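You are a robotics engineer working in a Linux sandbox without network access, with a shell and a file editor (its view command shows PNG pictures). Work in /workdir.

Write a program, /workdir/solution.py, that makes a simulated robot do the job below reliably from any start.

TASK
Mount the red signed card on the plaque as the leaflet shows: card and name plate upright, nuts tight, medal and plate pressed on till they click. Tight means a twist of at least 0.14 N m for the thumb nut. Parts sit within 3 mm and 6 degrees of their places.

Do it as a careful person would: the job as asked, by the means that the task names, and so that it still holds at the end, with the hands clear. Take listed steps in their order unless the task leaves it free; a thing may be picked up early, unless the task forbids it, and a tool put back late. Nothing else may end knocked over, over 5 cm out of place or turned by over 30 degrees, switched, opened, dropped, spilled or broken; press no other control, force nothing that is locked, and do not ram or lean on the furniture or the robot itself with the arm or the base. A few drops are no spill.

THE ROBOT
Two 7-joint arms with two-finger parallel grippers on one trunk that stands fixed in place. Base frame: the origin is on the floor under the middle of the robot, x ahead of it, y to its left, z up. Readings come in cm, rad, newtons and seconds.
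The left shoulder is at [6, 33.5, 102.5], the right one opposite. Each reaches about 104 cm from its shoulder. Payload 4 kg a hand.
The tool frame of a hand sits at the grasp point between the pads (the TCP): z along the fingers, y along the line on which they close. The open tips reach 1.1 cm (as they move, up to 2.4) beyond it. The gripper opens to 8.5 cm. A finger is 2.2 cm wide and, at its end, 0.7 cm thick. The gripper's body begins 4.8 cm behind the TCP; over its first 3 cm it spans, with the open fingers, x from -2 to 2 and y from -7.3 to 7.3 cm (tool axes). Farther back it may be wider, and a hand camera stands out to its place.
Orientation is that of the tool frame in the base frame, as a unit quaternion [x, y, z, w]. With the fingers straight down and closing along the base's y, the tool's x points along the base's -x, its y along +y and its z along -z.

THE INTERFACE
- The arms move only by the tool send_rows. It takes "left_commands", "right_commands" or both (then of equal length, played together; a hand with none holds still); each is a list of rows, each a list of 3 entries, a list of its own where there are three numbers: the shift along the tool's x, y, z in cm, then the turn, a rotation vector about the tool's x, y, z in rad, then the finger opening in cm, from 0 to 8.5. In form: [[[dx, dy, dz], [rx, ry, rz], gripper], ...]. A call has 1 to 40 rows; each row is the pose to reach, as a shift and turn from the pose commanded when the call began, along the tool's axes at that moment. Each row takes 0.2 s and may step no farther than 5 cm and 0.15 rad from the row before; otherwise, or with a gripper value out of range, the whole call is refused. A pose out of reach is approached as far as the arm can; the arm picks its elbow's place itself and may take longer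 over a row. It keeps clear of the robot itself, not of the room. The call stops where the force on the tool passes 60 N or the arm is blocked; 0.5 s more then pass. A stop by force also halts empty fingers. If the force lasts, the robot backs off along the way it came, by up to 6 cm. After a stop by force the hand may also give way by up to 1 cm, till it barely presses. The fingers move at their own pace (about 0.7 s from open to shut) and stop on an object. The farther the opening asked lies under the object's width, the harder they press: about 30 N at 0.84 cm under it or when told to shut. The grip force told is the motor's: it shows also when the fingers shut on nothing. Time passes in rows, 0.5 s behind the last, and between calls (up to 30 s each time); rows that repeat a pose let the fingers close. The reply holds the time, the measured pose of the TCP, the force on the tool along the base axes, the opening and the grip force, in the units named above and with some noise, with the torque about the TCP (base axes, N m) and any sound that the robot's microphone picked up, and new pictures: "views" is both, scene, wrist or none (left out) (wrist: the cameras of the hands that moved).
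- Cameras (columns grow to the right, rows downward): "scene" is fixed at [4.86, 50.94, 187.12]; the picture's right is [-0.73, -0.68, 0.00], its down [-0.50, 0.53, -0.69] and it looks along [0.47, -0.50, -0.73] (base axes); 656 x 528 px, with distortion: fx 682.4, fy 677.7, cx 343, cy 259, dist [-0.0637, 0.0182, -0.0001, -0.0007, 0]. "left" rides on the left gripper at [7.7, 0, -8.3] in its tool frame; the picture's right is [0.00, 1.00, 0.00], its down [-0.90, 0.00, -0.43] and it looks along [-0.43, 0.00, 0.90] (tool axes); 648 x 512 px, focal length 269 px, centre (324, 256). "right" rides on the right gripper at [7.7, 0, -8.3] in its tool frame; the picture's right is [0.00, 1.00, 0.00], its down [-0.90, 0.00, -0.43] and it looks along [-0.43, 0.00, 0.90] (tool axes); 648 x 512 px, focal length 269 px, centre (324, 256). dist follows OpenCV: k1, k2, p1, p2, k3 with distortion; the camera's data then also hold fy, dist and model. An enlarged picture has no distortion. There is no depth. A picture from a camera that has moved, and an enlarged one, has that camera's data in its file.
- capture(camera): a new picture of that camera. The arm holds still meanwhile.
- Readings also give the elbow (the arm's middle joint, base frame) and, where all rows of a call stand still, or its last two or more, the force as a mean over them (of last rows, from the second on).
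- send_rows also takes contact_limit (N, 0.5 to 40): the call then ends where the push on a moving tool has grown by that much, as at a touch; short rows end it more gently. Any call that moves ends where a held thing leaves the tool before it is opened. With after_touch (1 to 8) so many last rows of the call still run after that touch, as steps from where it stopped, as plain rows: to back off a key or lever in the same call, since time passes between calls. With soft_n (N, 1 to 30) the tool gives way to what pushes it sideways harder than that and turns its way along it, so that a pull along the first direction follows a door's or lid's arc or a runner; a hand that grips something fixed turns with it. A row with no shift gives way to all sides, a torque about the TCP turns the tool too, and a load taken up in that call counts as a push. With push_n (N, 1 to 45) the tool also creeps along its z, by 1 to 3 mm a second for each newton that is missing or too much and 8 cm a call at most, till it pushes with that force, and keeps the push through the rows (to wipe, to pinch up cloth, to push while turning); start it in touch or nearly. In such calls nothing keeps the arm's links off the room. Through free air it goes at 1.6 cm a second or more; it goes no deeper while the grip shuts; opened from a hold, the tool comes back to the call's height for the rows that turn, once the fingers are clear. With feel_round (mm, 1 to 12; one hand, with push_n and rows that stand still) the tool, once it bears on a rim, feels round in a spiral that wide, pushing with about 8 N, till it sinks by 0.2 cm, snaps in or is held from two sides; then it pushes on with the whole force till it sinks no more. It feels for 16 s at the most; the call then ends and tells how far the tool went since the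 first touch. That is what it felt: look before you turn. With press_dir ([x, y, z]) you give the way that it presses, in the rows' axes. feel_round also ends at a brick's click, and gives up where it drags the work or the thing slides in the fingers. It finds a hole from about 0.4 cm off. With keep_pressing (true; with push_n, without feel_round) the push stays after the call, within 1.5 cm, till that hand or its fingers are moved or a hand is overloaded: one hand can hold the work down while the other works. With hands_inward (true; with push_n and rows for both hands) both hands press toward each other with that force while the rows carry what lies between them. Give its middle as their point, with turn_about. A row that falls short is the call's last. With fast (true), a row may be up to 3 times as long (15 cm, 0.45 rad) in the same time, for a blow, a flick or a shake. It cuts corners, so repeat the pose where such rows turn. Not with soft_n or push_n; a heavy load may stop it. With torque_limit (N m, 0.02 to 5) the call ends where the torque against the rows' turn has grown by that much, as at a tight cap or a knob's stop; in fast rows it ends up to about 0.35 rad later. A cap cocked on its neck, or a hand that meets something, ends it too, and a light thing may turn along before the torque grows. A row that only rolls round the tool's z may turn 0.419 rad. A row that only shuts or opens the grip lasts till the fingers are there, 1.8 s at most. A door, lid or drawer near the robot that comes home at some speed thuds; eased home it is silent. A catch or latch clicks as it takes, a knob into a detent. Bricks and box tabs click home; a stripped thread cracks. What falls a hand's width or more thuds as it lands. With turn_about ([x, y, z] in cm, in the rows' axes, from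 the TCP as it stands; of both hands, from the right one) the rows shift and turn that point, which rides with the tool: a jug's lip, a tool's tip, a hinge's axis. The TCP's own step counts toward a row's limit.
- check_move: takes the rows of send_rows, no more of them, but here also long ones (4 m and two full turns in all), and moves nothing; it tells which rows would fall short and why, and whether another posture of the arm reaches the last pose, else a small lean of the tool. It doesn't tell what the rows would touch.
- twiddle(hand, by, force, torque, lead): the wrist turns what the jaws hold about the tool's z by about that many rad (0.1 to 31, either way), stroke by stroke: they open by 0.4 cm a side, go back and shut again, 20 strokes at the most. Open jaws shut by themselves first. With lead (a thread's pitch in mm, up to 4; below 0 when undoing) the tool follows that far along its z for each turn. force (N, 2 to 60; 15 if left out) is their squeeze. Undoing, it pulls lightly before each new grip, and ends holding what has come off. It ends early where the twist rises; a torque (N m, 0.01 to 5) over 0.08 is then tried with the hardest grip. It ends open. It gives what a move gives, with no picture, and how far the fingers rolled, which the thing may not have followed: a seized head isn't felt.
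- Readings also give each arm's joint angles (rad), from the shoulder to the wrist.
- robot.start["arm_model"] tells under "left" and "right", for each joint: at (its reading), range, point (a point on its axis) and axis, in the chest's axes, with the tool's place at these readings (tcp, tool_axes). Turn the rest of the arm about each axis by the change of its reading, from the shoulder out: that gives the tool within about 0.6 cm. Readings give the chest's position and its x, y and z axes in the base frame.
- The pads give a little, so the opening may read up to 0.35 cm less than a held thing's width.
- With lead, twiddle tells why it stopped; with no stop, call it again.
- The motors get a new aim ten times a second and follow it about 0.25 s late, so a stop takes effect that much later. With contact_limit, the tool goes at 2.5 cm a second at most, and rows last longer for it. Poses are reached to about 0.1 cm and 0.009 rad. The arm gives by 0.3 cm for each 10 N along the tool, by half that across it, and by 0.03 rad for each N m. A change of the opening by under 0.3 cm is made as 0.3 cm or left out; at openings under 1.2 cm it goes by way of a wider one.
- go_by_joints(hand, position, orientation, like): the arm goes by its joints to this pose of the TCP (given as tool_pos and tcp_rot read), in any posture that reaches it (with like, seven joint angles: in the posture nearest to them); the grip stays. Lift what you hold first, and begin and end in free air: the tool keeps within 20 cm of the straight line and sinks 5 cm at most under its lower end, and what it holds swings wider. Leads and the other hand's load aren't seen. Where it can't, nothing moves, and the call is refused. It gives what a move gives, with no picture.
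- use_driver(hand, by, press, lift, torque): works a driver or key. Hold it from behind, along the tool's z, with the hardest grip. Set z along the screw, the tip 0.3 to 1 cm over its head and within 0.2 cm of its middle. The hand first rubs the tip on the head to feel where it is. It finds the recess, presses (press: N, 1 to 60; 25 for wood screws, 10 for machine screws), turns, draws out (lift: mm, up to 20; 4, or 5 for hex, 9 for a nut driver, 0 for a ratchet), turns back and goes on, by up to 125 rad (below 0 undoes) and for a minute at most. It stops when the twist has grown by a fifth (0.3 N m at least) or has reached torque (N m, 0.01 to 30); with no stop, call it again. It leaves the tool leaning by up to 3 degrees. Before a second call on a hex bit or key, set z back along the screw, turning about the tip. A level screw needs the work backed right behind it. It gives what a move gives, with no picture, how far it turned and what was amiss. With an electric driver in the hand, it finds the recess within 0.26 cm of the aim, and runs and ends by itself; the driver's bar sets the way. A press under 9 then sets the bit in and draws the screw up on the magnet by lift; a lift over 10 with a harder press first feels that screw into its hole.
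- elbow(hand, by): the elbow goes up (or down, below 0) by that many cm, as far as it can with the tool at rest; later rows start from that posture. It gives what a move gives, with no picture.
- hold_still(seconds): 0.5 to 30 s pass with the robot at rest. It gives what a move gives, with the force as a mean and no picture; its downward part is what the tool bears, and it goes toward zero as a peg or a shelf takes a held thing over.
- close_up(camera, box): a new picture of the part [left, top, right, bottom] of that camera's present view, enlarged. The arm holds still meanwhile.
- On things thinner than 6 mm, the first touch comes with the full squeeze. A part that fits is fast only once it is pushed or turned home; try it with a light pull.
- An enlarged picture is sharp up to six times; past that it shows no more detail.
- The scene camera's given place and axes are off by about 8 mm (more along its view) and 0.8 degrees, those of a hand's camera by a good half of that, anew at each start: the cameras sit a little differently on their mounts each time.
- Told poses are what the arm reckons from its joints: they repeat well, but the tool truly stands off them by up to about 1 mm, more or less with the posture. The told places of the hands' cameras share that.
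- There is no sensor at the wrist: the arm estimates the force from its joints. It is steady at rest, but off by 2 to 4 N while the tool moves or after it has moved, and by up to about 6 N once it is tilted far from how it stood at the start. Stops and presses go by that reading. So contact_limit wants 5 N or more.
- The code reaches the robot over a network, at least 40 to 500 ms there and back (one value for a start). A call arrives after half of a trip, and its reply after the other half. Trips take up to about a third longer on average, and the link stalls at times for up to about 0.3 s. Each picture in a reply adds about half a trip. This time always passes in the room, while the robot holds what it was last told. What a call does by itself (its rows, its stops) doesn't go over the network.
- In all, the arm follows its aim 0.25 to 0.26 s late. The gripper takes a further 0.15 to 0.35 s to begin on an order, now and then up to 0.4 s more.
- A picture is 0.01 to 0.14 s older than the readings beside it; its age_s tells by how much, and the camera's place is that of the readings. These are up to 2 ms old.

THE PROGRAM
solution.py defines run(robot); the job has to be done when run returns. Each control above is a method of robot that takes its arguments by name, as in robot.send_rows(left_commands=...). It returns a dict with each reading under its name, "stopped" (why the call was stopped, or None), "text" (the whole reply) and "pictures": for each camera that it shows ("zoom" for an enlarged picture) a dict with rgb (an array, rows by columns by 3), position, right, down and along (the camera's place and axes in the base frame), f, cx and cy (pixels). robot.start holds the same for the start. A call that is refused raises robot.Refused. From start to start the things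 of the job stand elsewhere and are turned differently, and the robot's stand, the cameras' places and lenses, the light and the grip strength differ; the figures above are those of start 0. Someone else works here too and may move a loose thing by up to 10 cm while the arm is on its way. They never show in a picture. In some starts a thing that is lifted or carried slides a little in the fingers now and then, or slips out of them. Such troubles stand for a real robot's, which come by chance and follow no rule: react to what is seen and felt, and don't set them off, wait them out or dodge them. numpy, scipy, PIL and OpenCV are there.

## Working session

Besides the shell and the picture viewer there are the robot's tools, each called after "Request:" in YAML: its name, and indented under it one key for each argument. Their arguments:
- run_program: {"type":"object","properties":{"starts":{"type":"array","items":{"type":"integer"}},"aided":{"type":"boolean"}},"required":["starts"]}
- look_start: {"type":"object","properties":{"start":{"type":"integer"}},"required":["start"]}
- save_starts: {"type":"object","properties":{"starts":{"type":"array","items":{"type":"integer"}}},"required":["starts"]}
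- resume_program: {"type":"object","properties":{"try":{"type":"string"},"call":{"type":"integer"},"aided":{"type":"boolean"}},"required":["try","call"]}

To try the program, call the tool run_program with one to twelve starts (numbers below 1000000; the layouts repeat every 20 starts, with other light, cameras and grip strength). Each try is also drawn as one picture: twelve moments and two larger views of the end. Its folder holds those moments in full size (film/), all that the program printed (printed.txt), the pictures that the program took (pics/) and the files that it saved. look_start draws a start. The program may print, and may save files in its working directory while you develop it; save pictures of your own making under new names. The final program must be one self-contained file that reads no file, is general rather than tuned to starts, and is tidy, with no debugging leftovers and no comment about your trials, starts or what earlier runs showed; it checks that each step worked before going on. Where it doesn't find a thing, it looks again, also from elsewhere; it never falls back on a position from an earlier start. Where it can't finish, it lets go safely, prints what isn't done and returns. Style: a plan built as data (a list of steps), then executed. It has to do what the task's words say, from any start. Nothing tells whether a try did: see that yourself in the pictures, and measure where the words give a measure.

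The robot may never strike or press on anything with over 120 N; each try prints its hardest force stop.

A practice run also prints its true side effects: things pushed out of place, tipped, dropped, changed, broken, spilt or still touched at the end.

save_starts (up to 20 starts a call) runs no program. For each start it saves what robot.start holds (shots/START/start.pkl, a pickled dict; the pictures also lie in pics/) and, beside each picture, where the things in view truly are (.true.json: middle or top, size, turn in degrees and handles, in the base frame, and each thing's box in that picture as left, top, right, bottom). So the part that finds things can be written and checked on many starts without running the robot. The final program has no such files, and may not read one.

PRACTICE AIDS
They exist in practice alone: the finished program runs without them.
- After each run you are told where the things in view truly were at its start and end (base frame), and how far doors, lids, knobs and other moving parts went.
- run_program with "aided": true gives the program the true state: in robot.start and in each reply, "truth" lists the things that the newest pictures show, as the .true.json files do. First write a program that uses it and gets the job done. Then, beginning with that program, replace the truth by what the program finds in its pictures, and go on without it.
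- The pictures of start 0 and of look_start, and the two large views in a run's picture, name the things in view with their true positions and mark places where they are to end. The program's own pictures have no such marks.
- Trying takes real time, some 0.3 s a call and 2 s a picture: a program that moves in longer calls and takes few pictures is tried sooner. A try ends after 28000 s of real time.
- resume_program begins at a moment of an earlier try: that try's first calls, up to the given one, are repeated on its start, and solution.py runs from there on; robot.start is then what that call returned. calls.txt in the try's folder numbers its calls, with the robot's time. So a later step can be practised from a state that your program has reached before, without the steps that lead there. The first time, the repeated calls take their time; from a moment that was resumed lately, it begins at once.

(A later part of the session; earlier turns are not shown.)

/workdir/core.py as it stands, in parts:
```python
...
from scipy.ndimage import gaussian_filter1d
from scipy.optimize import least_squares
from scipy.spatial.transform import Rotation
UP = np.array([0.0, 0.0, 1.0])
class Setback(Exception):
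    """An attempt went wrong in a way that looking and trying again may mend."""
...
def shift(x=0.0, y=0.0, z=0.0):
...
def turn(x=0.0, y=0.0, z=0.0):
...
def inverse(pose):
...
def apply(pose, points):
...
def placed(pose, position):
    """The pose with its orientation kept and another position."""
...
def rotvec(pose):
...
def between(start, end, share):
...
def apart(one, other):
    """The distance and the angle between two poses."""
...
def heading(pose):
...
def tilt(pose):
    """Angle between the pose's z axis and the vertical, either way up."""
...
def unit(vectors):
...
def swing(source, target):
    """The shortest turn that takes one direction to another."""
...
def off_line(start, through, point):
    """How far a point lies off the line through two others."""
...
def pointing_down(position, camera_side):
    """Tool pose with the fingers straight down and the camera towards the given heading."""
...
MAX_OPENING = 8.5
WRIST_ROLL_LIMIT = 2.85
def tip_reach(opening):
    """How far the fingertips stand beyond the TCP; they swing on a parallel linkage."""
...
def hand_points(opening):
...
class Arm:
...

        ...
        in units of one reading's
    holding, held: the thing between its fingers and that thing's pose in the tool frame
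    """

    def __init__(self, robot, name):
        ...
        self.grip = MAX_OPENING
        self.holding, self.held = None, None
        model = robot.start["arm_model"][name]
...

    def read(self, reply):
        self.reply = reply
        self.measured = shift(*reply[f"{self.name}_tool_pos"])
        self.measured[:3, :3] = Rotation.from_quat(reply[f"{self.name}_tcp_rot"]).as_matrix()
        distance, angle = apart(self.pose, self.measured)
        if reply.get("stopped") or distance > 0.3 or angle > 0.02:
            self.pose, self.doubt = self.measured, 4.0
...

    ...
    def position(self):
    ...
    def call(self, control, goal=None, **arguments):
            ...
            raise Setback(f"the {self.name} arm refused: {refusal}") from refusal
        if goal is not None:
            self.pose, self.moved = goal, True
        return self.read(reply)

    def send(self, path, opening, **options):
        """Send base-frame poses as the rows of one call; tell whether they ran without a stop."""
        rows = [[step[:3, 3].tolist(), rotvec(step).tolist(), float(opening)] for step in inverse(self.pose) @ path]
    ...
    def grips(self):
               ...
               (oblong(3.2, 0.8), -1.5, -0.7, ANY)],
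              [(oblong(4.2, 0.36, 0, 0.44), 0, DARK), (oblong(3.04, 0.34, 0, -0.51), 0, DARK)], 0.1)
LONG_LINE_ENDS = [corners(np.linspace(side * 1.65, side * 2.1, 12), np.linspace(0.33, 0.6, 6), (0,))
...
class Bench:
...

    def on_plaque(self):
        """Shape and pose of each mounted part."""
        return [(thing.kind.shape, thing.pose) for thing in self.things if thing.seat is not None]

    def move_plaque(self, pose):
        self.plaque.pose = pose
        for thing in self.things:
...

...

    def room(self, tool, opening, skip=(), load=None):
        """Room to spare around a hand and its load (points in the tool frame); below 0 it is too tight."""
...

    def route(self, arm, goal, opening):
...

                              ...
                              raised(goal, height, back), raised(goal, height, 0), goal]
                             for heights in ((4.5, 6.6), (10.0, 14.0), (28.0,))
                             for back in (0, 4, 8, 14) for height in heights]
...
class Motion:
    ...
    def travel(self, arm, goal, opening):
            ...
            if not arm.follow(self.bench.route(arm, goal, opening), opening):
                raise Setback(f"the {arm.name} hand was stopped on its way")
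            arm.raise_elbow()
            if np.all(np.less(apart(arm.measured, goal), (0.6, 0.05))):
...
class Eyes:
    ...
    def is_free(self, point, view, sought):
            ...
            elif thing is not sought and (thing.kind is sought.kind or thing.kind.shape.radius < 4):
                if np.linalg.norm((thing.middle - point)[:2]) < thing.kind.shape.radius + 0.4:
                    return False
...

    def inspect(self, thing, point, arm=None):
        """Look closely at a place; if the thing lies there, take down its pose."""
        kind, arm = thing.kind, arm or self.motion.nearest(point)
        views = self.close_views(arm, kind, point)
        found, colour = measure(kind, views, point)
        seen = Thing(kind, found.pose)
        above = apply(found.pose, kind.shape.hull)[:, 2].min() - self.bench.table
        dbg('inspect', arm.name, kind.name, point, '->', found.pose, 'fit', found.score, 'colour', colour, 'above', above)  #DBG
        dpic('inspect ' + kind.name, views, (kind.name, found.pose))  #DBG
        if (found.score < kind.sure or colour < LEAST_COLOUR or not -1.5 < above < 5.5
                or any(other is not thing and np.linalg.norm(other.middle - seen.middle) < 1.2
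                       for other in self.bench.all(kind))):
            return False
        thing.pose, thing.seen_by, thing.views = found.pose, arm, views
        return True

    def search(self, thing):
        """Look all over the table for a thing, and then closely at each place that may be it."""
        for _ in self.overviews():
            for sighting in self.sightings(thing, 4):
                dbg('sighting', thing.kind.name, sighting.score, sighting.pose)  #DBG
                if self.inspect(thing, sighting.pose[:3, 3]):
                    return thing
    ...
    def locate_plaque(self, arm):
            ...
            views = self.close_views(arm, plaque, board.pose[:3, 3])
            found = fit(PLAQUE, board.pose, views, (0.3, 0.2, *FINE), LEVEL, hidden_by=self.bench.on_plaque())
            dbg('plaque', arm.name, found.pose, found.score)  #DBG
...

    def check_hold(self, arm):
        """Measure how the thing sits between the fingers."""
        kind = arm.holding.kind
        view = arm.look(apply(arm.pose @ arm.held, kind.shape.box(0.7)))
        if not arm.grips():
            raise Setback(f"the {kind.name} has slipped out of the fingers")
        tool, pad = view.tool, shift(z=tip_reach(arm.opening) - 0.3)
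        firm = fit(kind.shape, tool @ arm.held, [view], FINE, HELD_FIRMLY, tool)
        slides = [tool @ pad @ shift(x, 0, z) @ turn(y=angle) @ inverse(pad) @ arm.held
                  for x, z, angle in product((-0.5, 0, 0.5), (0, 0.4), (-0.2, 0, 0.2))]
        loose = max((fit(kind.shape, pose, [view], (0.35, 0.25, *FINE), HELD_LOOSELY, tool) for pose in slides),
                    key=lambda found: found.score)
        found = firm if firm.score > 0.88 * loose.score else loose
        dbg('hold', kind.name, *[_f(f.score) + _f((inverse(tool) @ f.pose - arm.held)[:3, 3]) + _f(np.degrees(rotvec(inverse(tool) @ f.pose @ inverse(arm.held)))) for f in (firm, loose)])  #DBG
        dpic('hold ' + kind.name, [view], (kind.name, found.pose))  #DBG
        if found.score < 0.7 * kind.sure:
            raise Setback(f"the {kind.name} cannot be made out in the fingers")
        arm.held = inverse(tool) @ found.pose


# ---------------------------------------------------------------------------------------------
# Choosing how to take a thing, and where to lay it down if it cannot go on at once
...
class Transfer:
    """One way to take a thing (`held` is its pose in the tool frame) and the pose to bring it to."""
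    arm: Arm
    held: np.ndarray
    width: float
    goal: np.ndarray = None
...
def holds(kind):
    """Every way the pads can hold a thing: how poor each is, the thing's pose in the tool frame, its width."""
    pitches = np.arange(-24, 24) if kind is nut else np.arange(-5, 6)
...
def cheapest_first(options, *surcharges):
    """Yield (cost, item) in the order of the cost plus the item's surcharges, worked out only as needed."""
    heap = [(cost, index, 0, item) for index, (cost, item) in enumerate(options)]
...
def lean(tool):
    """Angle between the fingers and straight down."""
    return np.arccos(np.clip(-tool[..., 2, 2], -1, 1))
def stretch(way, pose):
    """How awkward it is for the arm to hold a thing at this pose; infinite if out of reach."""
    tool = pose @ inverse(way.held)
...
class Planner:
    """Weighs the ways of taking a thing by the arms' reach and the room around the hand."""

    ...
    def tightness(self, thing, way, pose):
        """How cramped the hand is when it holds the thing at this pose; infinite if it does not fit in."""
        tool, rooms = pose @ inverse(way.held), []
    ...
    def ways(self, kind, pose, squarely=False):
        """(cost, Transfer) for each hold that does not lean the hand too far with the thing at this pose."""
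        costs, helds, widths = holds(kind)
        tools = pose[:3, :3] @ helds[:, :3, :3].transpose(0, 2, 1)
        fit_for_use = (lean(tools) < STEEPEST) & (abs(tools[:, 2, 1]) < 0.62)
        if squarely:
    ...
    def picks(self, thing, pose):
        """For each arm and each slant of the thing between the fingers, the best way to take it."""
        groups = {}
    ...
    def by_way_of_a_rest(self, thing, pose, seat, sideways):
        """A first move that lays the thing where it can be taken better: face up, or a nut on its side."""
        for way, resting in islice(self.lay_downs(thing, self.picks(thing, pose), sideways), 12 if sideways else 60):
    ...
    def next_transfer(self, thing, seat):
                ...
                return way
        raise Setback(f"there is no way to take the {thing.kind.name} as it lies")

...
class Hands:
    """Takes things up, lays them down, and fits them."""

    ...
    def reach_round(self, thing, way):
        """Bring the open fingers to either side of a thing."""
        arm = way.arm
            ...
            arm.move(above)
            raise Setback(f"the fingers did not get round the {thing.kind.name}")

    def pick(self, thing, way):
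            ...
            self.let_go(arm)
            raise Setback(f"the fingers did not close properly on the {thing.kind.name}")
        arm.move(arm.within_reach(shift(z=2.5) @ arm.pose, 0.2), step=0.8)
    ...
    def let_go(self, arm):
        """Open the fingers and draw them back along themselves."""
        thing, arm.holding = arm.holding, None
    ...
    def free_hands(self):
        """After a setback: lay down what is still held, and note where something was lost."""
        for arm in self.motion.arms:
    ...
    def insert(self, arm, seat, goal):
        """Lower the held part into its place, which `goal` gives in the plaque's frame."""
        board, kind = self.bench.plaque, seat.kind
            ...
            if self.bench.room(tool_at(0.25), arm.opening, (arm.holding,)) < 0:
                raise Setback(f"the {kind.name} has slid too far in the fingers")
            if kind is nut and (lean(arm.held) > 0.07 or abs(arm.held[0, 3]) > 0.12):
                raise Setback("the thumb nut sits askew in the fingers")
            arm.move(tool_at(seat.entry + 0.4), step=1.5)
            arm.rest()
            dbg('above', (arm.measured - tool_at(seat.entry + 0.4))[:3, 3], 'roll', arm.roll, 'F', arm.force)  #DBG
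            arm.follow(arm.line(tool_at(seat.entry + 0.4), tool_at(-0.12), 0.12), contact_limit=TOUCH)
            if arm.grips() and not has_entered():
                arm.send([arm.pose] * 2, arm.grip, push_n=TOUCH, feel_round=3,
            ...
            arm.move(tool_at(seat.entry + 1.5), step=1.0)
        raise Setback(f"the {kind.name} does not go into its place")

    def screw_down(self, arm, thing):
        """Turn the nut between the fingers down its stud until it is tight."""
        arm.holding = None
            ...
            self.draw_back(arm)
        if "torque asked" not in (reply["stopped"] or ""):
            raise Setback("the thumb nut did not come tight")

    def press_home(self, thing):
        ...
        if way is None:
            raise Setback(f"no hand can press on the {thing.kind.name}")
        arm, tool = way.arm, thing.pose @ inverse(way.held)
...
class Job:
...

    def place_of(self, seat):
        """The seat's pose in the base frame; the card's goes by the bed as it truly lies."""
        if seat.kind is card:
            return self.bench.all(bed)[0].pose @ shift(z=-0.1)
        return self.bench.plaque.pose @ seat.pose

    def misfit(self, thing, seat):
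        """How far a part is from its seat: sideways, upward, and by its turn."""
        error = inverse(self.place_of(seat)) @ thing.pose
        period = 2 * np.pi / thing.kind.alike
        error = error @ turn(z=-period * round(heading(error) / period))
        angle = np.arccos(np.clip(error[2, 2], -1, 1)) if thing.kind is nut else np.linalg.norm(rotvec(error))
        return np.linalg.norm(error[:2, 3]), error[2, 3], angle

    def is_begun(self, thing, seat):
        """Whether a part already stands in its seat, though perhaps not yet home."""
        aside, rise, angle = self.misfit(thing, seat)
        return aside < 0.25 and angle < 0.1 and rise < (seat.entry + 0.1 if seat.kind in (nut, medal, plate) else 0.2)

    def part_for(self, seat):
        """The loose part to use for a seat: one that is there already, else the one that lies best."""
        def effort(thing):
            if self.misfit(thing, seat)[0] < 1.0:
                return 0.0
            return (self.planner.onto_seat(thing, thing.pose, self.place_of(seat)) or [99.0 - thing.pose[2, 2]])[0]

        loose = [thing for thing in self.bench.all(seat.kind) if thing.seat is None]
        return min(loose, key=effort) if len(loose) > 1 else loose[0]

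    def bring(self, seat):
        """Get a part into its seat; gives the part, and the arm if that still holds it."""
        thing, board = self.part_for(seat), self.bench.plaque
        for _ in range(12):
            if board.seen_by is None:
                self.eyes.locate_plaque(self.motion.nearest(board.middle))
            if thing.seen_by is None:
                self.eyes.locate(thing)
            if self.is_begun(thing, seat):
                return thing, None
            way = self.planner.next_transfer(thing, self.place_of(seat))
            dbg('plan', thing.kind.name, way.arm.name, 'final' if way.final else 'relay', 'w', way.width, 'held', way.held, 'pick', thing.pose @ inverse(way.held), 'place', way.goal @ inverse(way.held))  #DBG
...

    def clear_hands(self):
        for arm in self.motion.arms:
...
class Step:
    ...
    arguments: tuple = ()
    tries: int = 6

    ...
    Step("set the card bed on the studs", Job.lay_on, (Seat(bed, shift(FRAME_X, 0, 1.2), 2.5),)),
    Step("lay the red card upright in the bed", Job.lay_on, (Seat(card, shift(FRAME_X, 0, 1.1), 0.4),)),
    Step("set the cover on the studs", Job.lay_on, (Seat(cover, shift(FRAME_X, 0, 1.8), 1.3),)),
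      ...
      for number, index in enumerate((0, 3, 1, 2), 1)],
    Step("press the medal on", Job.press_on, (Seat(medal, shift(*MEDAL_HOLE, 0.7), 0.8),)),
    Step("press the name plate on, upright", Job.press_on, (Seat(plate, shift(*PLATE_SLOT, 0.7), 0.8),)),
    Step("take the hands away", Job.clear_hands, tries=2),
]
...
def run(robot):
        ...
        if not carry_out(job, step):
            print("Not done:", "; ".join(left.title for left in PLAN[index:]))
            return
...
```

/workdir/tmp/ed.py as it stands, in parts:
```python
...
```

```bash
cd /workdir/tmp && python - <<'E'
from ed import *
sub('10','from scipy.optimize import least_squares','from scipy.optimize import least_squares, linprog')
sub('30','''              [(oblong(4.2, 0.36, 0, 0.44), 0, DARK), (oblong(3.04, 0.34, 0, -0.51), 0, DARK)], 0.1)''',
'''              [(oblong(4.2, 0.36, 0, 0.44), 0, DARK), (oblong(3.04, 0.34, 0, -0.51), 0, DARK),
               (oblong(5.32, 2.52), -0.04, ANY)], 0.1)''')
# ---- arm
sub('20','''    holding, held: the thing between its fingers and that thing's pose in the tool frame
''','''    holding, held: the thing between its fingers and that thing's pose in the tool frame
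    clicks: how many clicks have been heard during its moves
''')
sub('20','self.holding, self.held = None, None','self.holding, self.held, self.clicks = None, None, 0')
sub('20','''        self.reply = reply
''','')
sub('20','''        if goal is not None:
            self.pose, self.moved = goal, True
        return self.read(reply)
''','''        if goal is not None:
            self.pose, self.moved = goal, True
        self.clicks += any(line.startswith("heard") and ("snap" in line or "click" in line)
                           for line in reply["text"].splitlines())
        return self.read(reply, "push_n" in arguments)
''')
sub('20','def read(self, reply):','def read(self, reply, crept=False):')
sub('20','if reply.get("stopped") or distance','if crept or reply.get("stopped") or distance')
# ---- bench
sub('60','''    def on_plaque(self):
        """Shape and pose of each mounted part."""
        return [(thing.kind.shape, thing.pose) for thing in self.things if thing.seat is not None]
''','''    def on_plaque(self):
        """The parts that are mounted on the plaque or have come to lie on it."""
        return [thing for thing in self.things if thing.kind.grips
                and PLAQUE.distance(apply(inverse(self.plaque.pose), thing.kind.shape.box(0.0) @ thing.pose[:3, :3].T
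                                          + thing.pose[:3, 3])).min() < 0.4 or thing.seat is not None]
''')
cut('60','    def on_plaque(self):','    def move_plaque','''    def parts(self, skip=None):
        """Shape and pose of each part that may hide something."""
        return [(thing.kind.shape, thing.pose) for thing in self.things if thing.kind.grips and thing is not skip]

''')
sub('60','''    def room(self, tool''','''    def surface(self, points, skip=()):
        """The height of what lies uppermost at the place of each point."""
        floor, heights = at_height(points[:, :2], self.table), np.zeros(len(points))
        for thing in self.things:
            if thing not in skip:
                local = inverse(thing.pose)
                rays = np.tile(-local[:3, 2], (len(points), 1))
                heights = np.maximum(heights, -Shape.meets(apply(local, floor), rays, thing.kind.shape.faces))
        return self.table + heights

    def resting(self, thing, pose):
        """About how a thing lies when let down from a pose: a broad one tips onto what bears it."""
        shape = thing.kind.shape
        slope, pose = (0.7, shift(*pose[:3, 3]) @ turn(z=heading(pose))) if shape.radius > 4 else (0.0, pose)
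        points = apply(pose, shape.filling())
        lacks = self.surface(points, (thing,)) - points[:, 2]
        levers = np.c_[np.ones(len(points)), points[:, :2] - pose[:2, 3]]
        lift, along_x, along_y = linprog([1, 0, 0], -levers, -lacks, bounds=[(None, None), *[(-slope, slope)] * 2]).x
        return placed(swing(UP, unit([-along_x, -along_y, 1])) @ pose, pose[:3, 3] + lift * UP)

    def is_amid(self, point):
        """Whether a point lies well within the part of the table that the plaque and the rests take up."""
        spread = np.vstack([thing.outline(0.0) for kind in (plaque, frame_rest, card_rest) for thing in self.all(kind)])
        return np.all((point > spread.min(0) + 1.5)[:2] & (point < spread.max(0) - 1.5)[:2])

    def room(self, tool''')
sub('60','for heights in ((4.5, 6.6), (10.0, 14.0), (28.0,))','for heights in ((3.4, 4.5, 5.7, 6.6), (10.0, 14.0), (28.0,))')
sub('60','''                raise Setback(f"the {arm.name} hand was stopped on its way")
''','''                arm.rest()
                raise Setback(f"the {arm.holding.kind.name} has slipped out of the fingers"
                              if arm.holding and not arm.grips() else f"the {arm.name} hand was stopped on its way")
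''')
# ---- eyes
sub('70','''                if np.linalg.norm((thing.middle - point)[:2]) < thing.kind.shape.radius + 0.4:''',
'''                if off_line(view.eye, point, thing.middle) < thing.kind.shape.radius + 0.3:''')
cut('70','    def inspect(self','    def search(self','''    def inspect(self, thing, point, arm=None):
        """Look closely at a place; if the thing lies there or close by, take down its pose."""
        kind = thing.kind
        taken = [other.middle for other in self.bench.all(kind)
                 if other is not thing and np.linalg.norm((other.middle - point)[:2]) < 8.0]
        for _ in range(2):
            looker = arm or self.motion.nearest(point)
            views = self.close_views(looker, kind, point)
            found, colour = measure(kind, views, point, taken)
            above = apply(found.pose, kind.shape.hull)[:, 2].min() - self.bench.table
            dbg('inspect', looker.name, kind.name, point, '->', found.pose, 'fit', found.score, 'colour', colour, 'above', above)  #DBG
            dpic('inspect ' + kind.name, views, (kind.name, found.pose))  #DBG
            if found.score < 0.6 * kind.sure or colour < LEAST_COLOUR or not -1.5 < above < 6.0:
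                return False
            if np.linalg.norm((found.pose[:3, 3] - point)[:2]) < 2.0:
                break
            point = found.pose[:3, 3]
        if found.score > kind.sure:
            thing.pose, thing.seen_by, thing.views = found.pose, looker, views
        return found.score > kind.sure

''')
sub('70','hidden_by=self.bench.on_plaque())','hidden_by=self.bench.parts())')
cut('70','    def check_hold(self',None,'''    def check_hold(self, arm):
        """Measure how the thing sits between the fingers; tell whether it could be made out."""
        kind = arm.holding.kind
        view = arm.look(apply(arm.pose @ arm.held, kind.shape.box(0.7)))
        if not arm.grips():
            raise Setback(f"the {kind.name} has slipped out of the fingers")
        tool, pad = view.tool, shift(z=tip_reach(arm.opening) - 0.3)
        firm = fit(kind.shape, tool @ arm.held, [view], FINE, HELD_FIRMLY, tool)
        slides = [tool @ pad @ shift(x, 0, z) @ turn(y=angle) @ inverse(pad) @ arm.held
                  for x, z, angle in product((-0.5, 0, 0.5), (0, 0.4), (-0.2, 0, 0.2))]
        loose = max((fit(kind.shape, pose, [view], (0.35, 0.25, *FINE), HELD_LOOSELY, tool) for pose in slides),
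                    key=lambda found: found.score)
        found = firm if firm.score > 0.78 * loose.score else loose
        dbg('hold', kind.name, 'FIRM' if found is firm else 'SLID', *[_f(f.score) + _f((inverse(tool) @ f.pose - arm.held)[:3, 3]) + _f(np.degrees(rotvec(inverse(tool) @ f.pose @ inverse(arm.held)))[1]) for f in (firm, loose)])  #DBG
        dpic('hold ' + kind.name, [view], (kind.name, found.pose))  #DBG
        if found.score > 0.75 * kind.sure:
            arm.held = inverse(tool) @ found.pose
        return found.score > 0.75 * kind.sure


''')
E
cat > ../src/80_grasps.py <<'E'
# ---------------------------------------------------------------------------------------------
# Choosing how to take a thing, and where to bring it first if it cannot go on at once
# ---------------------------------------------------------------------------------------------

SLACK, LEAST_SLACK = 0.9, 0.5    # how much wider than a thing the fingers come and go
APPROACH = 2.4                   # the last stretch to a thing, along the fingers
DROP = 0.16                      # from how high over its seat a part may be let go
GIVE = 0.15                      # how far the fingertips may be pushed back by what a thing lies on
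STEEPEST = 1.2                   # how far the hand may lean


@dataclass(eq=False)
class Transfer:
    """One way to take a thing (`held` is its pose in the tool frame) and the pose to bring it to.

    With no width, the shut fingertips press on top of it.
    """
    arm: Arm
    held: np.ndarray
    width: float
    goal: np.ndarray = None
    final: bool = False


@lru_cache(maxsize=None)
def holds(kind):
    """Every way the pads can hold a thing: how poor each is, the thing's pose in the tool frame, its width."""
    pitches = np.arange(-24, 24) if kind is nut else np.arange(-5, 6)
    result, depth = [], kind.waist + kind.bite
    for (angle, width, span), end, pitch in product(kind.grips, (-np.pi / 2, np.pi / 2), pitches * np.pi / 24):
        for offset, along, less in product(np.unique(np.linspace(-span, span, 7)), (0.0, -0.6, 0.6), (0.0, 0.1, 0.2, 0.4)):
            if depth - less > 0.12:
                tool = (shift(z=-kind.waist) @ turn(z=angle + end) @ turn(x=np.pi) @ shift(offset) @ turn(y=pitch)
                        @ shift(along, 0, kind.bite - less - tip_reach(width)))
                result.append((0.25 * abs(offset) + 0.3 * abs(along) + less / depth, inverse(tool), width))
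    return tuple(map(np.array, zip(*result)))


def cheapest_first(options, *surcharges):
    """Yield (cost, item) in the order of the cost plus the item's surcharges, worked out only as needed."""
    heap = [(cost, index, 0, item) for index, (cost, item) in enumerate(options)]
    heapq.heapify(heap)
    while heap:
        cost, index, paid, item = heapq.heappop(heap)
        if paid == len(surcharges):
            yield cost, item
        elif (extra := surcharges[paid](item)) < np.inf:
            heapq.heappush(heap, (cost + extra, index, paid + 1, item))


def cheapest(options, *surcharges):
    return next(cheapest_first(options, *surcharges), (np.inf, None))


def lean(tool):
    """Angle between the fingers and straight down."""
    return np.arccos(np.clip(-tool[..., 2, 2], -1, 1))


def stretch(way, pose):
    """How awkward it is for the arm to hold a thing at this pose; infinite if out of reach."""
    tool = pose @ inverse(way.held)
    postures = [way.arm.posture(stop) for stop in (tool, tool @ shift(z=-1.0))]
    spare, bends, rolls = min(posture[0] for posture in postures), *np.abs(postures).T[1:]
    if spare < 0.1 or bends.min() < 0.35 or bends.max() > 2.0 or rolls.max() > WRIST_ROLL_LIMIT:
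        return np.inf
    return (0.1 * max(0.0, 6.0 - spare) + 0.8 * max(0.0, 2.0 - spare) + 0.4 * max(0.0, rolls.max() - 2.0)
            + 0.01 * rolls.max() + 0.003 * np.linalg.norm(tool[:3, 3] - way.arm.shoulder))


class Planner:
    """Weighs the ways of taking a thing by the arms' reach and the room around the hand."""

    def __init__(self, bench, arms):
        self.bench, self.arms = bench, arms

    def tightness(self, thing, way, pose, give=GIVE):
        """How cramped the hand is when it holds the thing at this pose; infinite if it does not fit in."""
        def room(back, slack):
            return self.bench.room(tool @ shift(z=-back), way.width + slack, (thing,))

        tool = pose @ inverse(way.held)
        stages = ((give, 0.0), (give, LEAST_SLACK), (1.2, LEAST_SLACK), (APPROACH, LEAST_SLACK))
        if any(room(*stage) < -0.02 for stage in stages):
            return np.inf
        return (2.0 * max(0.0, -room(0.0, 0.0))
                + 3.0 * max(0.0, 0.25 - min(room(back, SLACK) for back in (0.3, 1.2, APPROACH))))

    def opening_round(self, thing, tool, width):
        """How wide the fingers may open round a thing."""
        roomy = all(self.bench.room(tool @ shift(z=-back), width + SLACK, (thing,)) > 0 for back in (0.3, 1.2, APPROACH))
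        return min(MAX_OPENING, width + (SLACK if roomy else LEAST_SLACK))

    def ways(self, thing, pose, slant=np.pi, offset=np.inf):
        """(cost, Transfer) for each hold that does not lean the hand too far with the thing at this pose.

        slant, offset: how askew and how far off the middle the thing may sit between the fingers
        """
        costs, helds, widths = holds(thing.kind)
        tools = pose[:3, :3] @ helds[:, :3, :3].transpose(0, 2, 1)
        usable = ((lean(tools) < STEEPEST) & (abs(tools[:, 2, 1]) < 0.62)
                  & (lean(helds) <= slant) & (abs(helds[:, 0, 3]) <= offset))
        return [(cost + 0.1 * (arm is not thing.seen_by), Transfer(arm, held, width)) for arm in self.arms
                for cost, held, width in zip(*(values[usable] for values in (costs + 0.7 * lean(tools), helds, widths)))]

    def best_pick(self, thing, pose, ways):
        return cheapest(ways, lambda way: stretch(way, pose), lambda way: self.tightness(thing, way, pose))

    def onto_seat(self, thing, pose, seat):
        """The cost and the best way of taking a thing from a pose straight to its seat, if there is one."""
        kind = thing.kind
        goals = [seat @ turn(z=index * 2 * np.pi / kind.alike) for index in range(kind.alike)]
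        ways = self.ways(thing, pose, 0.01, 0.01) if kind is nut else self.ways(thing, pose, offset=2.6)
        at_start = lru_cache(maxsize=None)(lambda way: self.tightness(thing, way, pose))
        cost, move = cheapest([(cost + 1.5 * lean(way.held), (way, goal)) for cost, way in ways for goal in goals],
                              lambda move: stretch(move[0], pose) + stretch(*move), lambda move: at_start(move[0]),
                              lambda move: self.tightness(thing, move[0], shift(z=DROP) @ move[1], 0.0))
        return cost, move and replace(move[0], goal=move[1], final=True)

    def spots(self, thing):
        """Places on the rests where a thing can be laid, as far as they are not taken."""
        return [rest.pose @ shift(*spot) for kind, rails in ((frame_rest, FRAME_RAILS), (card_rest, CARD_RAILS))
                for rest in self.bench.all(kind)
                for spot in [*product((-6.5, -3, 0, 3, 6.5), (-6, -3.2), (0,)),
                             *at_height(np.array(rails), RAIL_HEIGHT)[:2 * (thing.kind.shape.radius > 4)]]]

    def lay_downs(self, thing, ways, sideways=False):
        """Ways to lay a thing on a rest, each with another pose that it comes to lie in."""
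        shape, options, used = thing.kind.shape, [], set()
        places = [(0.01 * np.linalg.norm(spot[:3, 3] - thing.middle) - 0.3 * (spot[2, 3] - self.bench.table),
                   spot @ turn(z=angle)) for spot, angle in product(self.spots(thing), np.arange(12) * np.pi / 6)]
        tips = (np.pi / 2, -np.pi / 2) if sideways else (0.0, 0.25, -0.25) if thing.kind is nut else (0.0,)
        for (cost, way), tip in product(ways, tips):
            line = way.held[1, :3]
            released, lying = (turn(x=angle) @ turn(z=-np.arctan2(line[1], line[0])) for angle in (tip, tip * sideways))
            released, lying = (shift(z=-apply(pose, shape.hull)[:, 2].min()) @ pose for pose in (released, lying))
            tool, (points, margins) = released @ inverse(way.held), hand_points(round(way.width, 1))
            fall = max(0.0, np.max(margins - apply(tool, points)[:, 2]))
            if lean(tool) < STEEPEST and fall < 0.45:
                cost += lean(tool) + 2.0 * fall + (0.0 if sideways else abs(tip))
                options += [(cost + far, (way, place, shift(z=fall) @ released, lying)) for far, place in places]

        def key(pose):
            return (*np.round(pose[:2, 3] / 2), *np.round(pose[:2, 2 if sideways else 0], 1))

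        def crowded(move):
            _, place, _, lying = move
            if key(place @ lying) in used:
                return np.inf
            under = self.bench.surface(apply(place @ lying, shape.filling() * (1 + 0.5 / shape.radius)), (thing,))
            return 0.0 if under.max() < place[2, 3] + 0.1 else np.inf

        for _, (way, place, released, lying) in cheapest_first(
                options, lambda move: stretch(move[0], move[1] @ move[2]), crowded,
                lambda move: self.tightness(thing, move[0], move[1] @ move[2], 0.0)):
            if key(place @ lying) not in used:
                used.add(key(place @ lying))
                yield replace(way, goal=place @ released), place @ lying

    def picks(self, thing, pose):
        """For each arm and each slant of the thing between the fingers, the best way to take it."""
        groups = {}
        for cost, way in self.ways(thing, pose):
            slant = (way.arm, way.width, *np.round(way.held[:3, 2], 2), round(way.held[0, 3], 1))
            groups.setdefault(slant, []).append((cost, way))
        return [best for group in groups.values() if (best := self.best_pick(thing, pose, group))[1]]

    def by_way_of_a_rest(self, thing, pose, seat, sideways):
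        """A first move that lays the thing where it can be taken better: face up, or a nut on its side."""
        for way, lying in islice(self.lay_downs(thing, self.picks(thing, pose), sideways), 12 if sideways else 60):
            if self.by_way_of_a_rest(thing, lying, seat, False) if sideways else self.onto_seat(thing, lying, seat)[1]:
                return way
        return None

    def pressing(self, thing, goal):
        """The cost and the best way of keeping the shut fingertips on a thing while it goes to a pose."""
        top = apply(thing.pose, [0, 0, 0])
        top = top if thing.pose[2, 2] > 0.85 else np.r_[thing.middle[:2], apply(thing.pose, thing.kind.shape.hull)[:, 2].max()]
        options = []
        for arm, angle, pitch in product(self.arms, np.arange(8) * np.pi / 4, (0.0, -0.3, 0.3, -0.6, 0.6)):
            tool = (pointing_down(top, heading(thing.pose) + angle) @ turn(y=pitch)
                    @ shift(1.1 * np.sign(pitch), 0, -tip_reach(0.0)))
            options.append((3.0 * abs(pitch) + 0.1 * abs(np.sin(2 * angle)) + 0.1 * (arm is not thing.seen_by),
                            Transfer(arm, inverse(tool) @ thing.pose, 0.0, goal)))
        return cheapest(options, lambda way: stretch(way, thing.pose) + stretch(way, goal),
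                        lambda way: max(self.tightness(thing, way, between(thing.pose, goal, share))
                                        for share in np.linspace(0, 1, 5)))

    def by_dragging(self, thing):
        """A way to drag a thing that cannot be taken as it lies to where it lies flat and free."""
        def gap(pose):
            return self.bench.gaps(apply(shift(z=0.2) @ pose, thing.kind.shape.filling()), (thing,)).min()

        def goal(lying):
            return placed(thing.pose, lying[:3, 3])

        options, wanted = [], min(0.0, gap(thing.pose) - 0.05)
        for angle in np.arange(16) * np.pi / 8:
            for length in np.arange(1, 17) / 2:
                moved = shift(length * np.cos(angle), length * np.sin(angle)) @ thing.pose
                if gap(moved) < wanted or not self.bench.is_amid(moved[:3, 3]):
                    break
                if length % 1 == 0:
                    lying = self.bench.resting(thing, moved)
                    options.append((0.12 * abs(length - 2) + 4.0 * tilt(lying), lying))
        _, lying = cheapest(options, lambda lying: self.pressing(thing, goal(lying))[0],
                            lambda lying: min(6.0, self.best_pick(thing, lying, self.ways(thing, lying, 0.01))[0]))
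        return None if lying is None else self.pressing(thing, goal(lying))[1]

    def next_transfer(self, thing, seat):
        way = (self.onto_seat(thing, thing.pose, seat)[1] or self.by_way_of_a_rest(thing, thing.pose, seat, False)
               or thing.kind is nut and self.by_way_of_a_rest(thing, thing.pose, seat, True) or self.by_dragging(thing))
        if not way:
            thing.seen_by = None
            raise Setback(f"there is no way to take the {thing.kind.name} as it lies")
        return way


E
cat > ../src/90_hands.py <<'E'
# ---------------------------------------------------------------------------------------------
# Handling
# ---------------------------------------------------------------------------------------------

HOVER = 1.3                      # how far over its counterpart a part waits while the hand takes aim
TOUCH = 10.0                     # push at which a lowered thing has landed
DRAG = 7.0                       # push under which a thing follows the fingertips
PRESS = 36.0                     # push that sends the medal or the plate home
THREAD_LEAD, TIGHT = 1.0, 0.22   # mm a turn, N m


@dataclass
class Seat:
    """Where a part belongs on the plaque.

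    entry: how far above that it first meets its counterpart
    proud: how far above that a corner may seem to stand when the part is home
    """
    kind: Kind
    pose: np.ndarray
    entry: float
    proud: float = 0.4


class Hands:
    """Takes things up, lays them down, and fits them."""

    def __init__(self, bench, motion, eyes, planner):
        self.bench, self.motion, self.eyes, self.planner = bench, motion, eyes, planner

    def disturb(self, thing):
        """Note that a thing is about to move, so that it is measured afresh."""
        thing.seen_by, self.eyes.overview = None, []

    def reach_round(self, thing, way):
        """Bring the open fingers to either side of a thing."""
        arm, tool = way.arm, thing.pose @ inverse(way.held)
        above = arm.within_reach(tool @ shift(z=-APPROACH), 0.2)
        self.motion.go(arm, above, self.planner.opening_round(thing, tool, way.width))
        thing.pose = self.eyes.confirm(arm, thing)
        tool = thing.pose @ inverse(way.held)
        self.disturb(thing)
        arm.move(tool @ shift(z=-1.8))
        arm.move(tool, step=0.25, contact_limit=TOUCH)
        if apart(arm.measured, tool)[0] > 0.2:
            dbg('blocked', (inverse(tool) @ arm.measured)[:3, 3], arm.force)  #DBG
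            arm.move(above)
            raise Setback(f"the fingers did not get round the {thing.kind.name}")

    def pick(self, thing, way):
        arm = way.arm
        self.reach_round(thing, way)
        arm.fingers(way.width - thing.kind.squeeze)
        miss = (inverse(arm.measured) @ thing.pose - way.held)[:3, 3]
        arm.holding, arm.held = thing, shift(miss[0], 0, miss[2]) @ way.held
        dbg('grip', thing.kind.name, arm.name, arm.measured, 'open', arm.opening, 'N', arm.squeeze, 'miss', miss, 'F', arm.force)  #DBG
        if not arm.grips() or abs(arm.opening - way.width) > 0.3:
            self.let_go(arm)
            raise Setback(f"the fingers did not close properly on the {thing.kind.name}")
        arm.move(arm.within_reach(shift(z=1.6) @ arm.pose, 0.2), step=0.6)
        self.make_sure_of_hold(arm)

    def make_sure_of_hold(self, arm):
        if not self.eyes.check_hold(arm):
            raise Setback(f"the {arm.holding.kind.name} cannot be made out in the fingers")

    def let_go(self, arm):
        """Open the fingers and draw them back along themselves."""
        thing, arm.holding = arm.holding, None
        thing.pose = arm.pose @ arm.held
        arm.fingers(self.planner.opening_round(thing, arm.pose, max(arm.opening, arm.grip + thing.kind.squeeze)))
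        self.draw_back(arm)

    def draw_back(self, arm):
        arm.move(arm.within_reach(arm.pose @ shift(z=-APPROACH), 0.1), step=1.5)

    def set_down(self, arm, sink):
        """Lower what is held by so much or until it lands, and let go of it."""
        arm.move(shift(z=-sink - 0.03) @ arm.pose, step=0.2, contact_limit=TOUCH)
        dbg('laid', arm.pose @ arm.held, 'tool', arm.pose, 'F', arm.force)  #DBG
        self.let_go(arm)

    def lay_down(self, arm, goal):
        self.motion.go(arm, shift(z=1.6) @ goal @ inverse(arm.held))
        self.eyes.check_hold(arm)
        hull = arm.holding.kind.shape.hull
        self.set_down(arm, apply(arm.pose @ arm.held, hull)[:, 2].min() - apply(goal, hull)[:, 2].min())

    def put_aside(self, arm):
        """Lay what is held on a rest or, with no way to one, right where the hand is."""
        thing = arm.holding
        arm.move(arm.within_reach(shift(z=1.5) @ arm.pose, 0.2), step=1.0)
        thing.pose = arm.pose @ arm.held
        hold = Transfer(arm, arm.held, arm.grip + thing.kind.squeeze)
        for way, _ in islice(self.planner.lay_downs(thing, [(0.0, hold)]), 3):
            try:
                return self.lay_down(arm, way.goal)
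            except Setback:
                if not (arm.holding and arm.grips()):
                    raise
        thing.pose = arm.pose @ arm.held
        return self.set_down(arm, thing.pose[2, 3] - self.bench.resting(thing, thing.pose)[2, 3])

    def free_hands(self):
        """After a setback: lay down what is still held, and note where something was lost."""
        for arm in self.motion.arms:
            if arm.holding and arm.grips():
                self.put_aside(arm)
            elif arm.holding:
                thing, arm.holding = arm.holding, None
                thing.pose, self.bench.plaque.seen_by = self.bench.resting(thing, arm.pose @ arm.held), None
                self.draw_back(arm)

    def drag(self, thing, way):
        """Set the shut fingertips on a thing and slide it along."""
        arm, tool = way.arm, thing.pose @ inverse(way.held)
        self.motion.go(arm, arm.within_reach(shift(z=1.6) @ tool, 0.2), 0.0)
        self.disturb(thing)
        arm.move(shift(z=-0.6) @ tool, step=0.12, contact_limit=DRAG)
        dbg('drag from', (arm.measured - tool)[:3, 3], 'F', arm.force)  #DBG
        arm.move(shift(*(way.goal - thing.pose)[:2, 3]) @ arm.pose, step=0.41, push_n=DRAG)
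        dbg('drag to', (arm.measured - tool)[:3, 3], 'F', arm.force)  #DBG
        thing.pose, self.bench.plaque.seen_by = way.goal, None
        self.draw_back(arm)

    def insert(self, arm, seat, goal):
        """Lower the held part into its place, which `goal` gives in the plaque's frame."""
        board, kind = self.bench.plaque, seat.kind

        def tool_at(rise):
            return board.pose @ shift(z=rise) @ goal @ inverse(arm.held)

        def has_entered(share):
            """Whether the part has gone in by a share of its way; a nut need only stand on its stud."""
            rise = arm.position[2] - tool_at(0)[2, 3]
            dbg('insert', kind.name, 'rise', rise, 'off', (arm.measured - tool_at(rise))[:2, 3], 'F', arm.force, 'N', arm.squeeze)  #DBG
            if not arm.grips():
                raise Setback(f"the {kind.name} has slipped out of the fingers")
            return rise < (seat.entry + 0.15 if kind is nut else seat.entry * (1 - share))

        self.motion.go(arm, arm.within_reach(tool_at(seat.entry + HOVER), 0.5))
        for _ in range(3):
            self.make_sure_of_hold(arm)
            arm.holding.pose = arm.pose @ arm.held
            self.bench.move_plaque(self.eyes.confirm(arm, board, LEVEL, self.bench.parts()))
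            if self.bench.room(tool_at(0.3), arm.opening, (arm.holding,)) < 0:
                raise Setback(f"the {kind.name} has slid too far in the fingers")
            if kind is nut and (lean(arm.held) > 0.07 or abs(arm.held[0, 3]) > 0.16):
                raise Setback("the thumb nut sits askew in the fingers")
            arm.move(tool_at(seat.entry + 0.4), step=1.5)
            arm.rest()
            arm.follow(arm.line(tool_at(seat.entry + 0.4), tool_at(-0.12), 0.12), contact_limit=TOUCH)
            if has_entered(0.5):
                return
            arm.send([arm.pose] * 2, arm.grip, push_n=TOUCH, feel_round=3, press_dir=(-UP @ arm.pose[:3, :3]).tolist())
            if has_entered(0.25):
                return
            arm.move(tool_at(seat.entry + HOVER), step=1.0)
        raise Setback(f"the {kind.name} does not go into its place")

    def screw_down(self, arm, thing):
        """Turn the nut between the fingers down its stud until it is tight."""
        arm.holding = None
        try:
            for _ in range(4):
                reply = arm.call("twiddle", hand=arm.name, by=31.0, lead=THREAD_LEAD, torque=TIGHT)
                thing.pose = arm.measured @ arm.held
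                dbg('twiddle', thing.pose, 'open', arm.opening, 'F', arm.force, reply['fingers rolled'])  #DBG
                if reply["stopped"]:
                    break
        finally:
            arm.grip = arm.opening
            self.draw_back(arm)
        if "torque asked" not in (reply["stopped"] or ""):
            raise Setback("the thumb nut did not come tight")

    def press_home(self, thing):
        """Push a part straight down with the shut fingertips."""
        _, way = self.planner.pressing(thing, thing.pose)
        if way is None:
            raise Setback(f"no hand can press on the {thing.kind.name}")
        arm, tool = way.arm, thing.pose @ inverse(way.held)
        self.motion.go(arm, shift(z=1.0) @ tool, 0.0)
        self.disturb(thing)
        arm.move(shift(z=-2.0) @ tool, step=0.1, contact_limit=PRESS)
        dbg('press', arm.name, 'sank', tool[2, 3] - arm.position[2], 'F', arm.force, arm.clicks)  #DBG
        self.draw_back(arm)
        arm.rest()


E
python - <<'E'
from ed import *
cut('95','    def place_of(self','    def clear_hands','''    def place_of(self, seat):
        """The seat's pose in the base frame; the card's goes halfway with the bed's play on the studs."""
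        place = self.bench.plaque.pose @ seat.pose
        if seat.kind is card:
            return shift(*(self.bench.all(bed)[0].pose - place)[:2, 3] / 2) @ place
        return place

    def misfit(self, thing, seat):
        """How far a part is from its seat: sideways, upward at its highest corner, and by its turn."""
        error = inverse(self.place_of(seat)) @ thing.pose
        period = 2 * np.pi / thing.kind.alike
        error = error @ turn(z=-period * round(heading(error) / period))
        angle = np.arccos(np.clip(error[2, 2], -1, 1)) if thing.kind is nut else np.linalg.norm(rotvec(error))
        return np.linalg.norm(error[:2, 3]), apply(error, thing.kind.shape.hull)[:, 2].max(), angle

    def is_begun(self, thing, seat):
        """Whether a part already stands in its seat; one that is to be screwed or pressed need not be home."""
        aside, rise, angle = self.misfit(thing, seat)
        highest = {nut: seat.entry + 0.15, medal: seat.entry - 0.1, plate: seat.entry - 0.1}.get(seat.kind, seat.proud)
        return aside < 0.25 and angle < 0.1 and rise < highest

    def part_for(self, seat):
        """The loose part to use for a seat: one that has strayed, else the one that lies best."""
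        def effort(thing):
            if thing.seen_by is None or np.linalg.norm(thing.middle - self.bench.plaque.middle) < PLAQUE.radius:
                return -1.0 / (1.0 + self.misfit(thing, seat)[0])
            return min(self.planner.onto_seat(thing, thing.pose, self.place_of(seat))[0], 99.0 - thing.pose[2, 2])

        loose = [thing for thing in self.bench.all(seat.kind) if thing.seat is None]
        return min(loose, key=effort) if len(loose) > 1 else loose[0]

    def bring(self, seat):
        """Get a part into its seat; gives the part, and the arm if that still holds it."""
        thing, board = self.part_for(seat), self.bench.plaque
        for _ in range(14):
            if thing.seen_by is None:
                self.eyes.locate(thing)
            if board.seen_by is None:
                self.eyes.locate_plaque(thing.seen_by if self.eyes.sees(thing.seen_by, board) else None)
            if self.is_begun(thing, seat):
                return thing, None
            way = self.planner.next_transfer(thing, self.place_of(seat))
            dbg('plan', thing.kind.name, way.arm.name, 'final' if way.final else 'relay' if way.width else 'drag', 'w', way.width, 'held', way.held, 'pick', thing.pose @ inverse(way.held), 'place', way.goal @ inverse(way.held))  #DBG
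            if way.final and board.seen_by is not way.arm:
                self.eyes.locate_plaque(way.arm)
            elif thing.seen_by is not way.arm:
                self.eyes.locate(thing, way.arm)
            elif way.final:
                self.hands.pick(thing, way)
                self.hands.insert(way.arm, seat, inverse(board.pose) @ way.goal)
                return thing, way.arm
            elif way.width:
                self.hands.pick(thing, way)
                self.hands.lay_down(way.arm, way.goal)
            else:
                self.hands.drag(thing, way)
        raise Setback(f"the {seat.kind.name} could not be brought to its place")

    def accept(self, thing, seat, arm=None, proud=None):
        """Look whether a part sits home; from then on it counts as one with the plaque."""
        board, kind = self.bench.plaque, seat.kind
        thing.seen_by = None
        self.eyes.locate_plaque(arm or board.seen_by)
        twists = np.arange(3) * 0.17 if kind is nut else (0.0,)
        found = best_fits(kind.shape, [shift(z=rise) @ self.place_of(seat) @ turn(z=twist)
                                       for rise in (0.0, 0.4) for twist in twists], board.views, (0.3, 0.2, *FINE), 1)[0]
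        thing.pose = found.pose
        aside, rise, angle = self.misfit(thing, seat)
        dbg('accept', kind.name, 'score', found.score, 'aside', aside, 'rise', rise, 'deg', np.degrees(angle), (inverse(self.place_of(seat)) @ thing.pose)[:3, 3])  #DBG
        dpic('accept ' + kind.name, board.views, (kind.name, found.pose), ('plaque', board.pose))  #DBG
        if found.score < 0.7 * kind.sure or aside > 0.25 or not -0.3 < rise < (proud or seat.proud) or angle > 0.12:
            raise Setback(f"the {kind.name} does not sit home")
        local = inverse(board.pose) @ found.pose
        thing.seat = shift(*local[:2, 3], seat.pose[2, 3]) @ turn(z=heading(local))
        self.bench.move_plaque(board.pose)

    def lay_on(self, seat):
        thing, arm = self.bring(seat)
        if arm:
            self.hands.let_go(arm)
        self.accept(thing, seat, arm)

    def screw_on(self, seat):
        thing, arm = self.bring(seat)
        if arm is None:
            way = self.planner.next_transfer(thing, self.place_of(seat))
            arm, way.arm.held = way.arm, way.held
            self.hands.reach_round(thing, way)
        self.hands.screw_down(arm, thing)
        self.accept(thing, seat, arm)

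    def press_on(self, seat):
        """Put a part in and press it home; if no click is heard, it has to be seen to lie flush."""
        def clicks():
            return sum(arm.clicks for arm in self.motion.arms)

        before = clicks()
        thing, arm = self.bring(seat)
        if arm:
            self.hands.let_go(arm)
        self.hands.press_home(thing)
        self.accept(thing, seat, arm, None if clicks() > before else 0.15)

''')
sub('95','''                self.eyes.locate_plaque(thing.seen_by if self.eyes.sees(thing.seen_by, board) else None)''','''                self.eyes.locate_plaque(self.motion.nearest(board.middle))''')
sub('95','tries: int = 6','tries: int = 12')
sub('95','(Seat(card, shift(FRAME_X, 0, 1.1), 0.4),)','(Seat(card, shift(FRAME_X, 0, 1.1), 0.4, 0.28),)')
sub('95','shift(*MEDAL_HOLE, 0.7), 0.8)','shift(*MEDAL_HOLE, 0.8), 0.7)')
sub('95','shift(*PLATE_SLOT, 0.7), 0.8)','shift(*PLATE_SLOT, 0.8), 0.7)')
sub('95','Job.clear_hands, tries=2','Job.clear_hands, tries=4')
sub('95','''            print("Not done:"''','''            carry_out(job, PLAN[-1])
            print("Not done:"''')
E
cd .. && ./build.py && cat tmp/t_plan.py; grep -h -m2 -B1 -A1 heard runs/017_start60/calls.txt | head
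```

```text
"""offline: planner on the true layouts"""
from viz import *
from truth import start
from types import SimpleNamespace as NS
for s in [int(a) for a in sys.argv[1:]] or range(20):
    T=truths(40+s); g=lambda n:sorted([t for t in T if t['name']==n],key=lambda t:t['centre'][1])
    st=start(s); job=Job(NS(start=st)); B=job.bench; B.table=93.
    def add(k,t,dz):
        p=shift(*t['centre'])@turn(z=np.radians(t['yaw']))@turn(x=np.radians(t['tilt']))@shift(z=dz); B.things.append(Thing(k,p))
    add(plaque,g('walnut plaque')[0],-.1)
    lf=g('card plaque leaflet'); c=lf[0]['centre'] if lf else [B.plaque.pose[0,3]+23,5]
    B.things.append(Thing(leaflet,shift(c[0]-9.65,c[1],93)@turn(z=-np.pi/2)@turn(x=1.1)))
    R=g('parts rest')
    if len(R)<2: print(s,'rests',len(R)); R=[dict(centre=[g('signed card')[0]['centre'][0]-4,g('signed card')[0]['centre'][1]+5.2,94],yaw=-90,tilt=0),dict(centre=[g('card bed')[0]['centre'][0]-2.4,g('card bed')[0]['centre'][1]+5.2,94],yaw=-90,tilt=0)]
    add(card_rest,R[0],-.2); add(frame_rest,R[1],-.2)
    add(card,g('signed card')[0],.2); add(other_card,g('signed card')[1],.2)
    for n in('card bed','acrylic cover','thumb nut','football medal','name plate'):
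        for t in g(n): add(KN[n][0],t,KN[n][1])
    B.keep_off_walls(job.motion.arms[1].shoulder); out=[]; t0=time.time()
    for step in PLAN[3:-1]:
        seat=step.arguments[0]; th=job.part_for(seat); o=th.kind.name.split()[-1]+':'
        for _ in range(4):
            try: w=job.planner.next_transfer(th,job.place_of(seat))
            except Setback:
                o+='FAIL'; P=job.planner; pk=P.picks(th,th.pose); print('fail',th.middle,len(pk),[(w.arm.name[0],round(np.degrees(lean(w.held)))) for c,w in pk][:30])
                for w,r in islice(P.lay_downs(th,pk,th.pose[2,2]<-.5),12): print('  ',w.arm.name,r[:3,3],r[:3,2],len(P.picks(th,r)),sorted({(v.arm.name[0],round(np.degrees(lean(v.held)))) for c,v in P.picks(th,r)})[:3])
                break
            a,b=(np.degrees(lean(p@inverse(w.held))) for p in(th.pose,w.goal))
            o+=w.arm.name[0].upper()+('(%.0f,%.0f)'%(a,b) if max(a,b)>1 else '')
            if w.final: break
            th.pose=w.goal if abs(w.goal[2,2])<.3 else placed(swing(w.goal[:3,2],UP)@w.goal,[*w.goal[:2,3],93.8-th.kind.shape.low[2]])
            o+='>'
        th.seat=seat.pose; B.move_plaque(B.plaque.pose); out.append(o)
    print(s,*out,'%.0fs'%(time.time()-t0),flush=True)
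```

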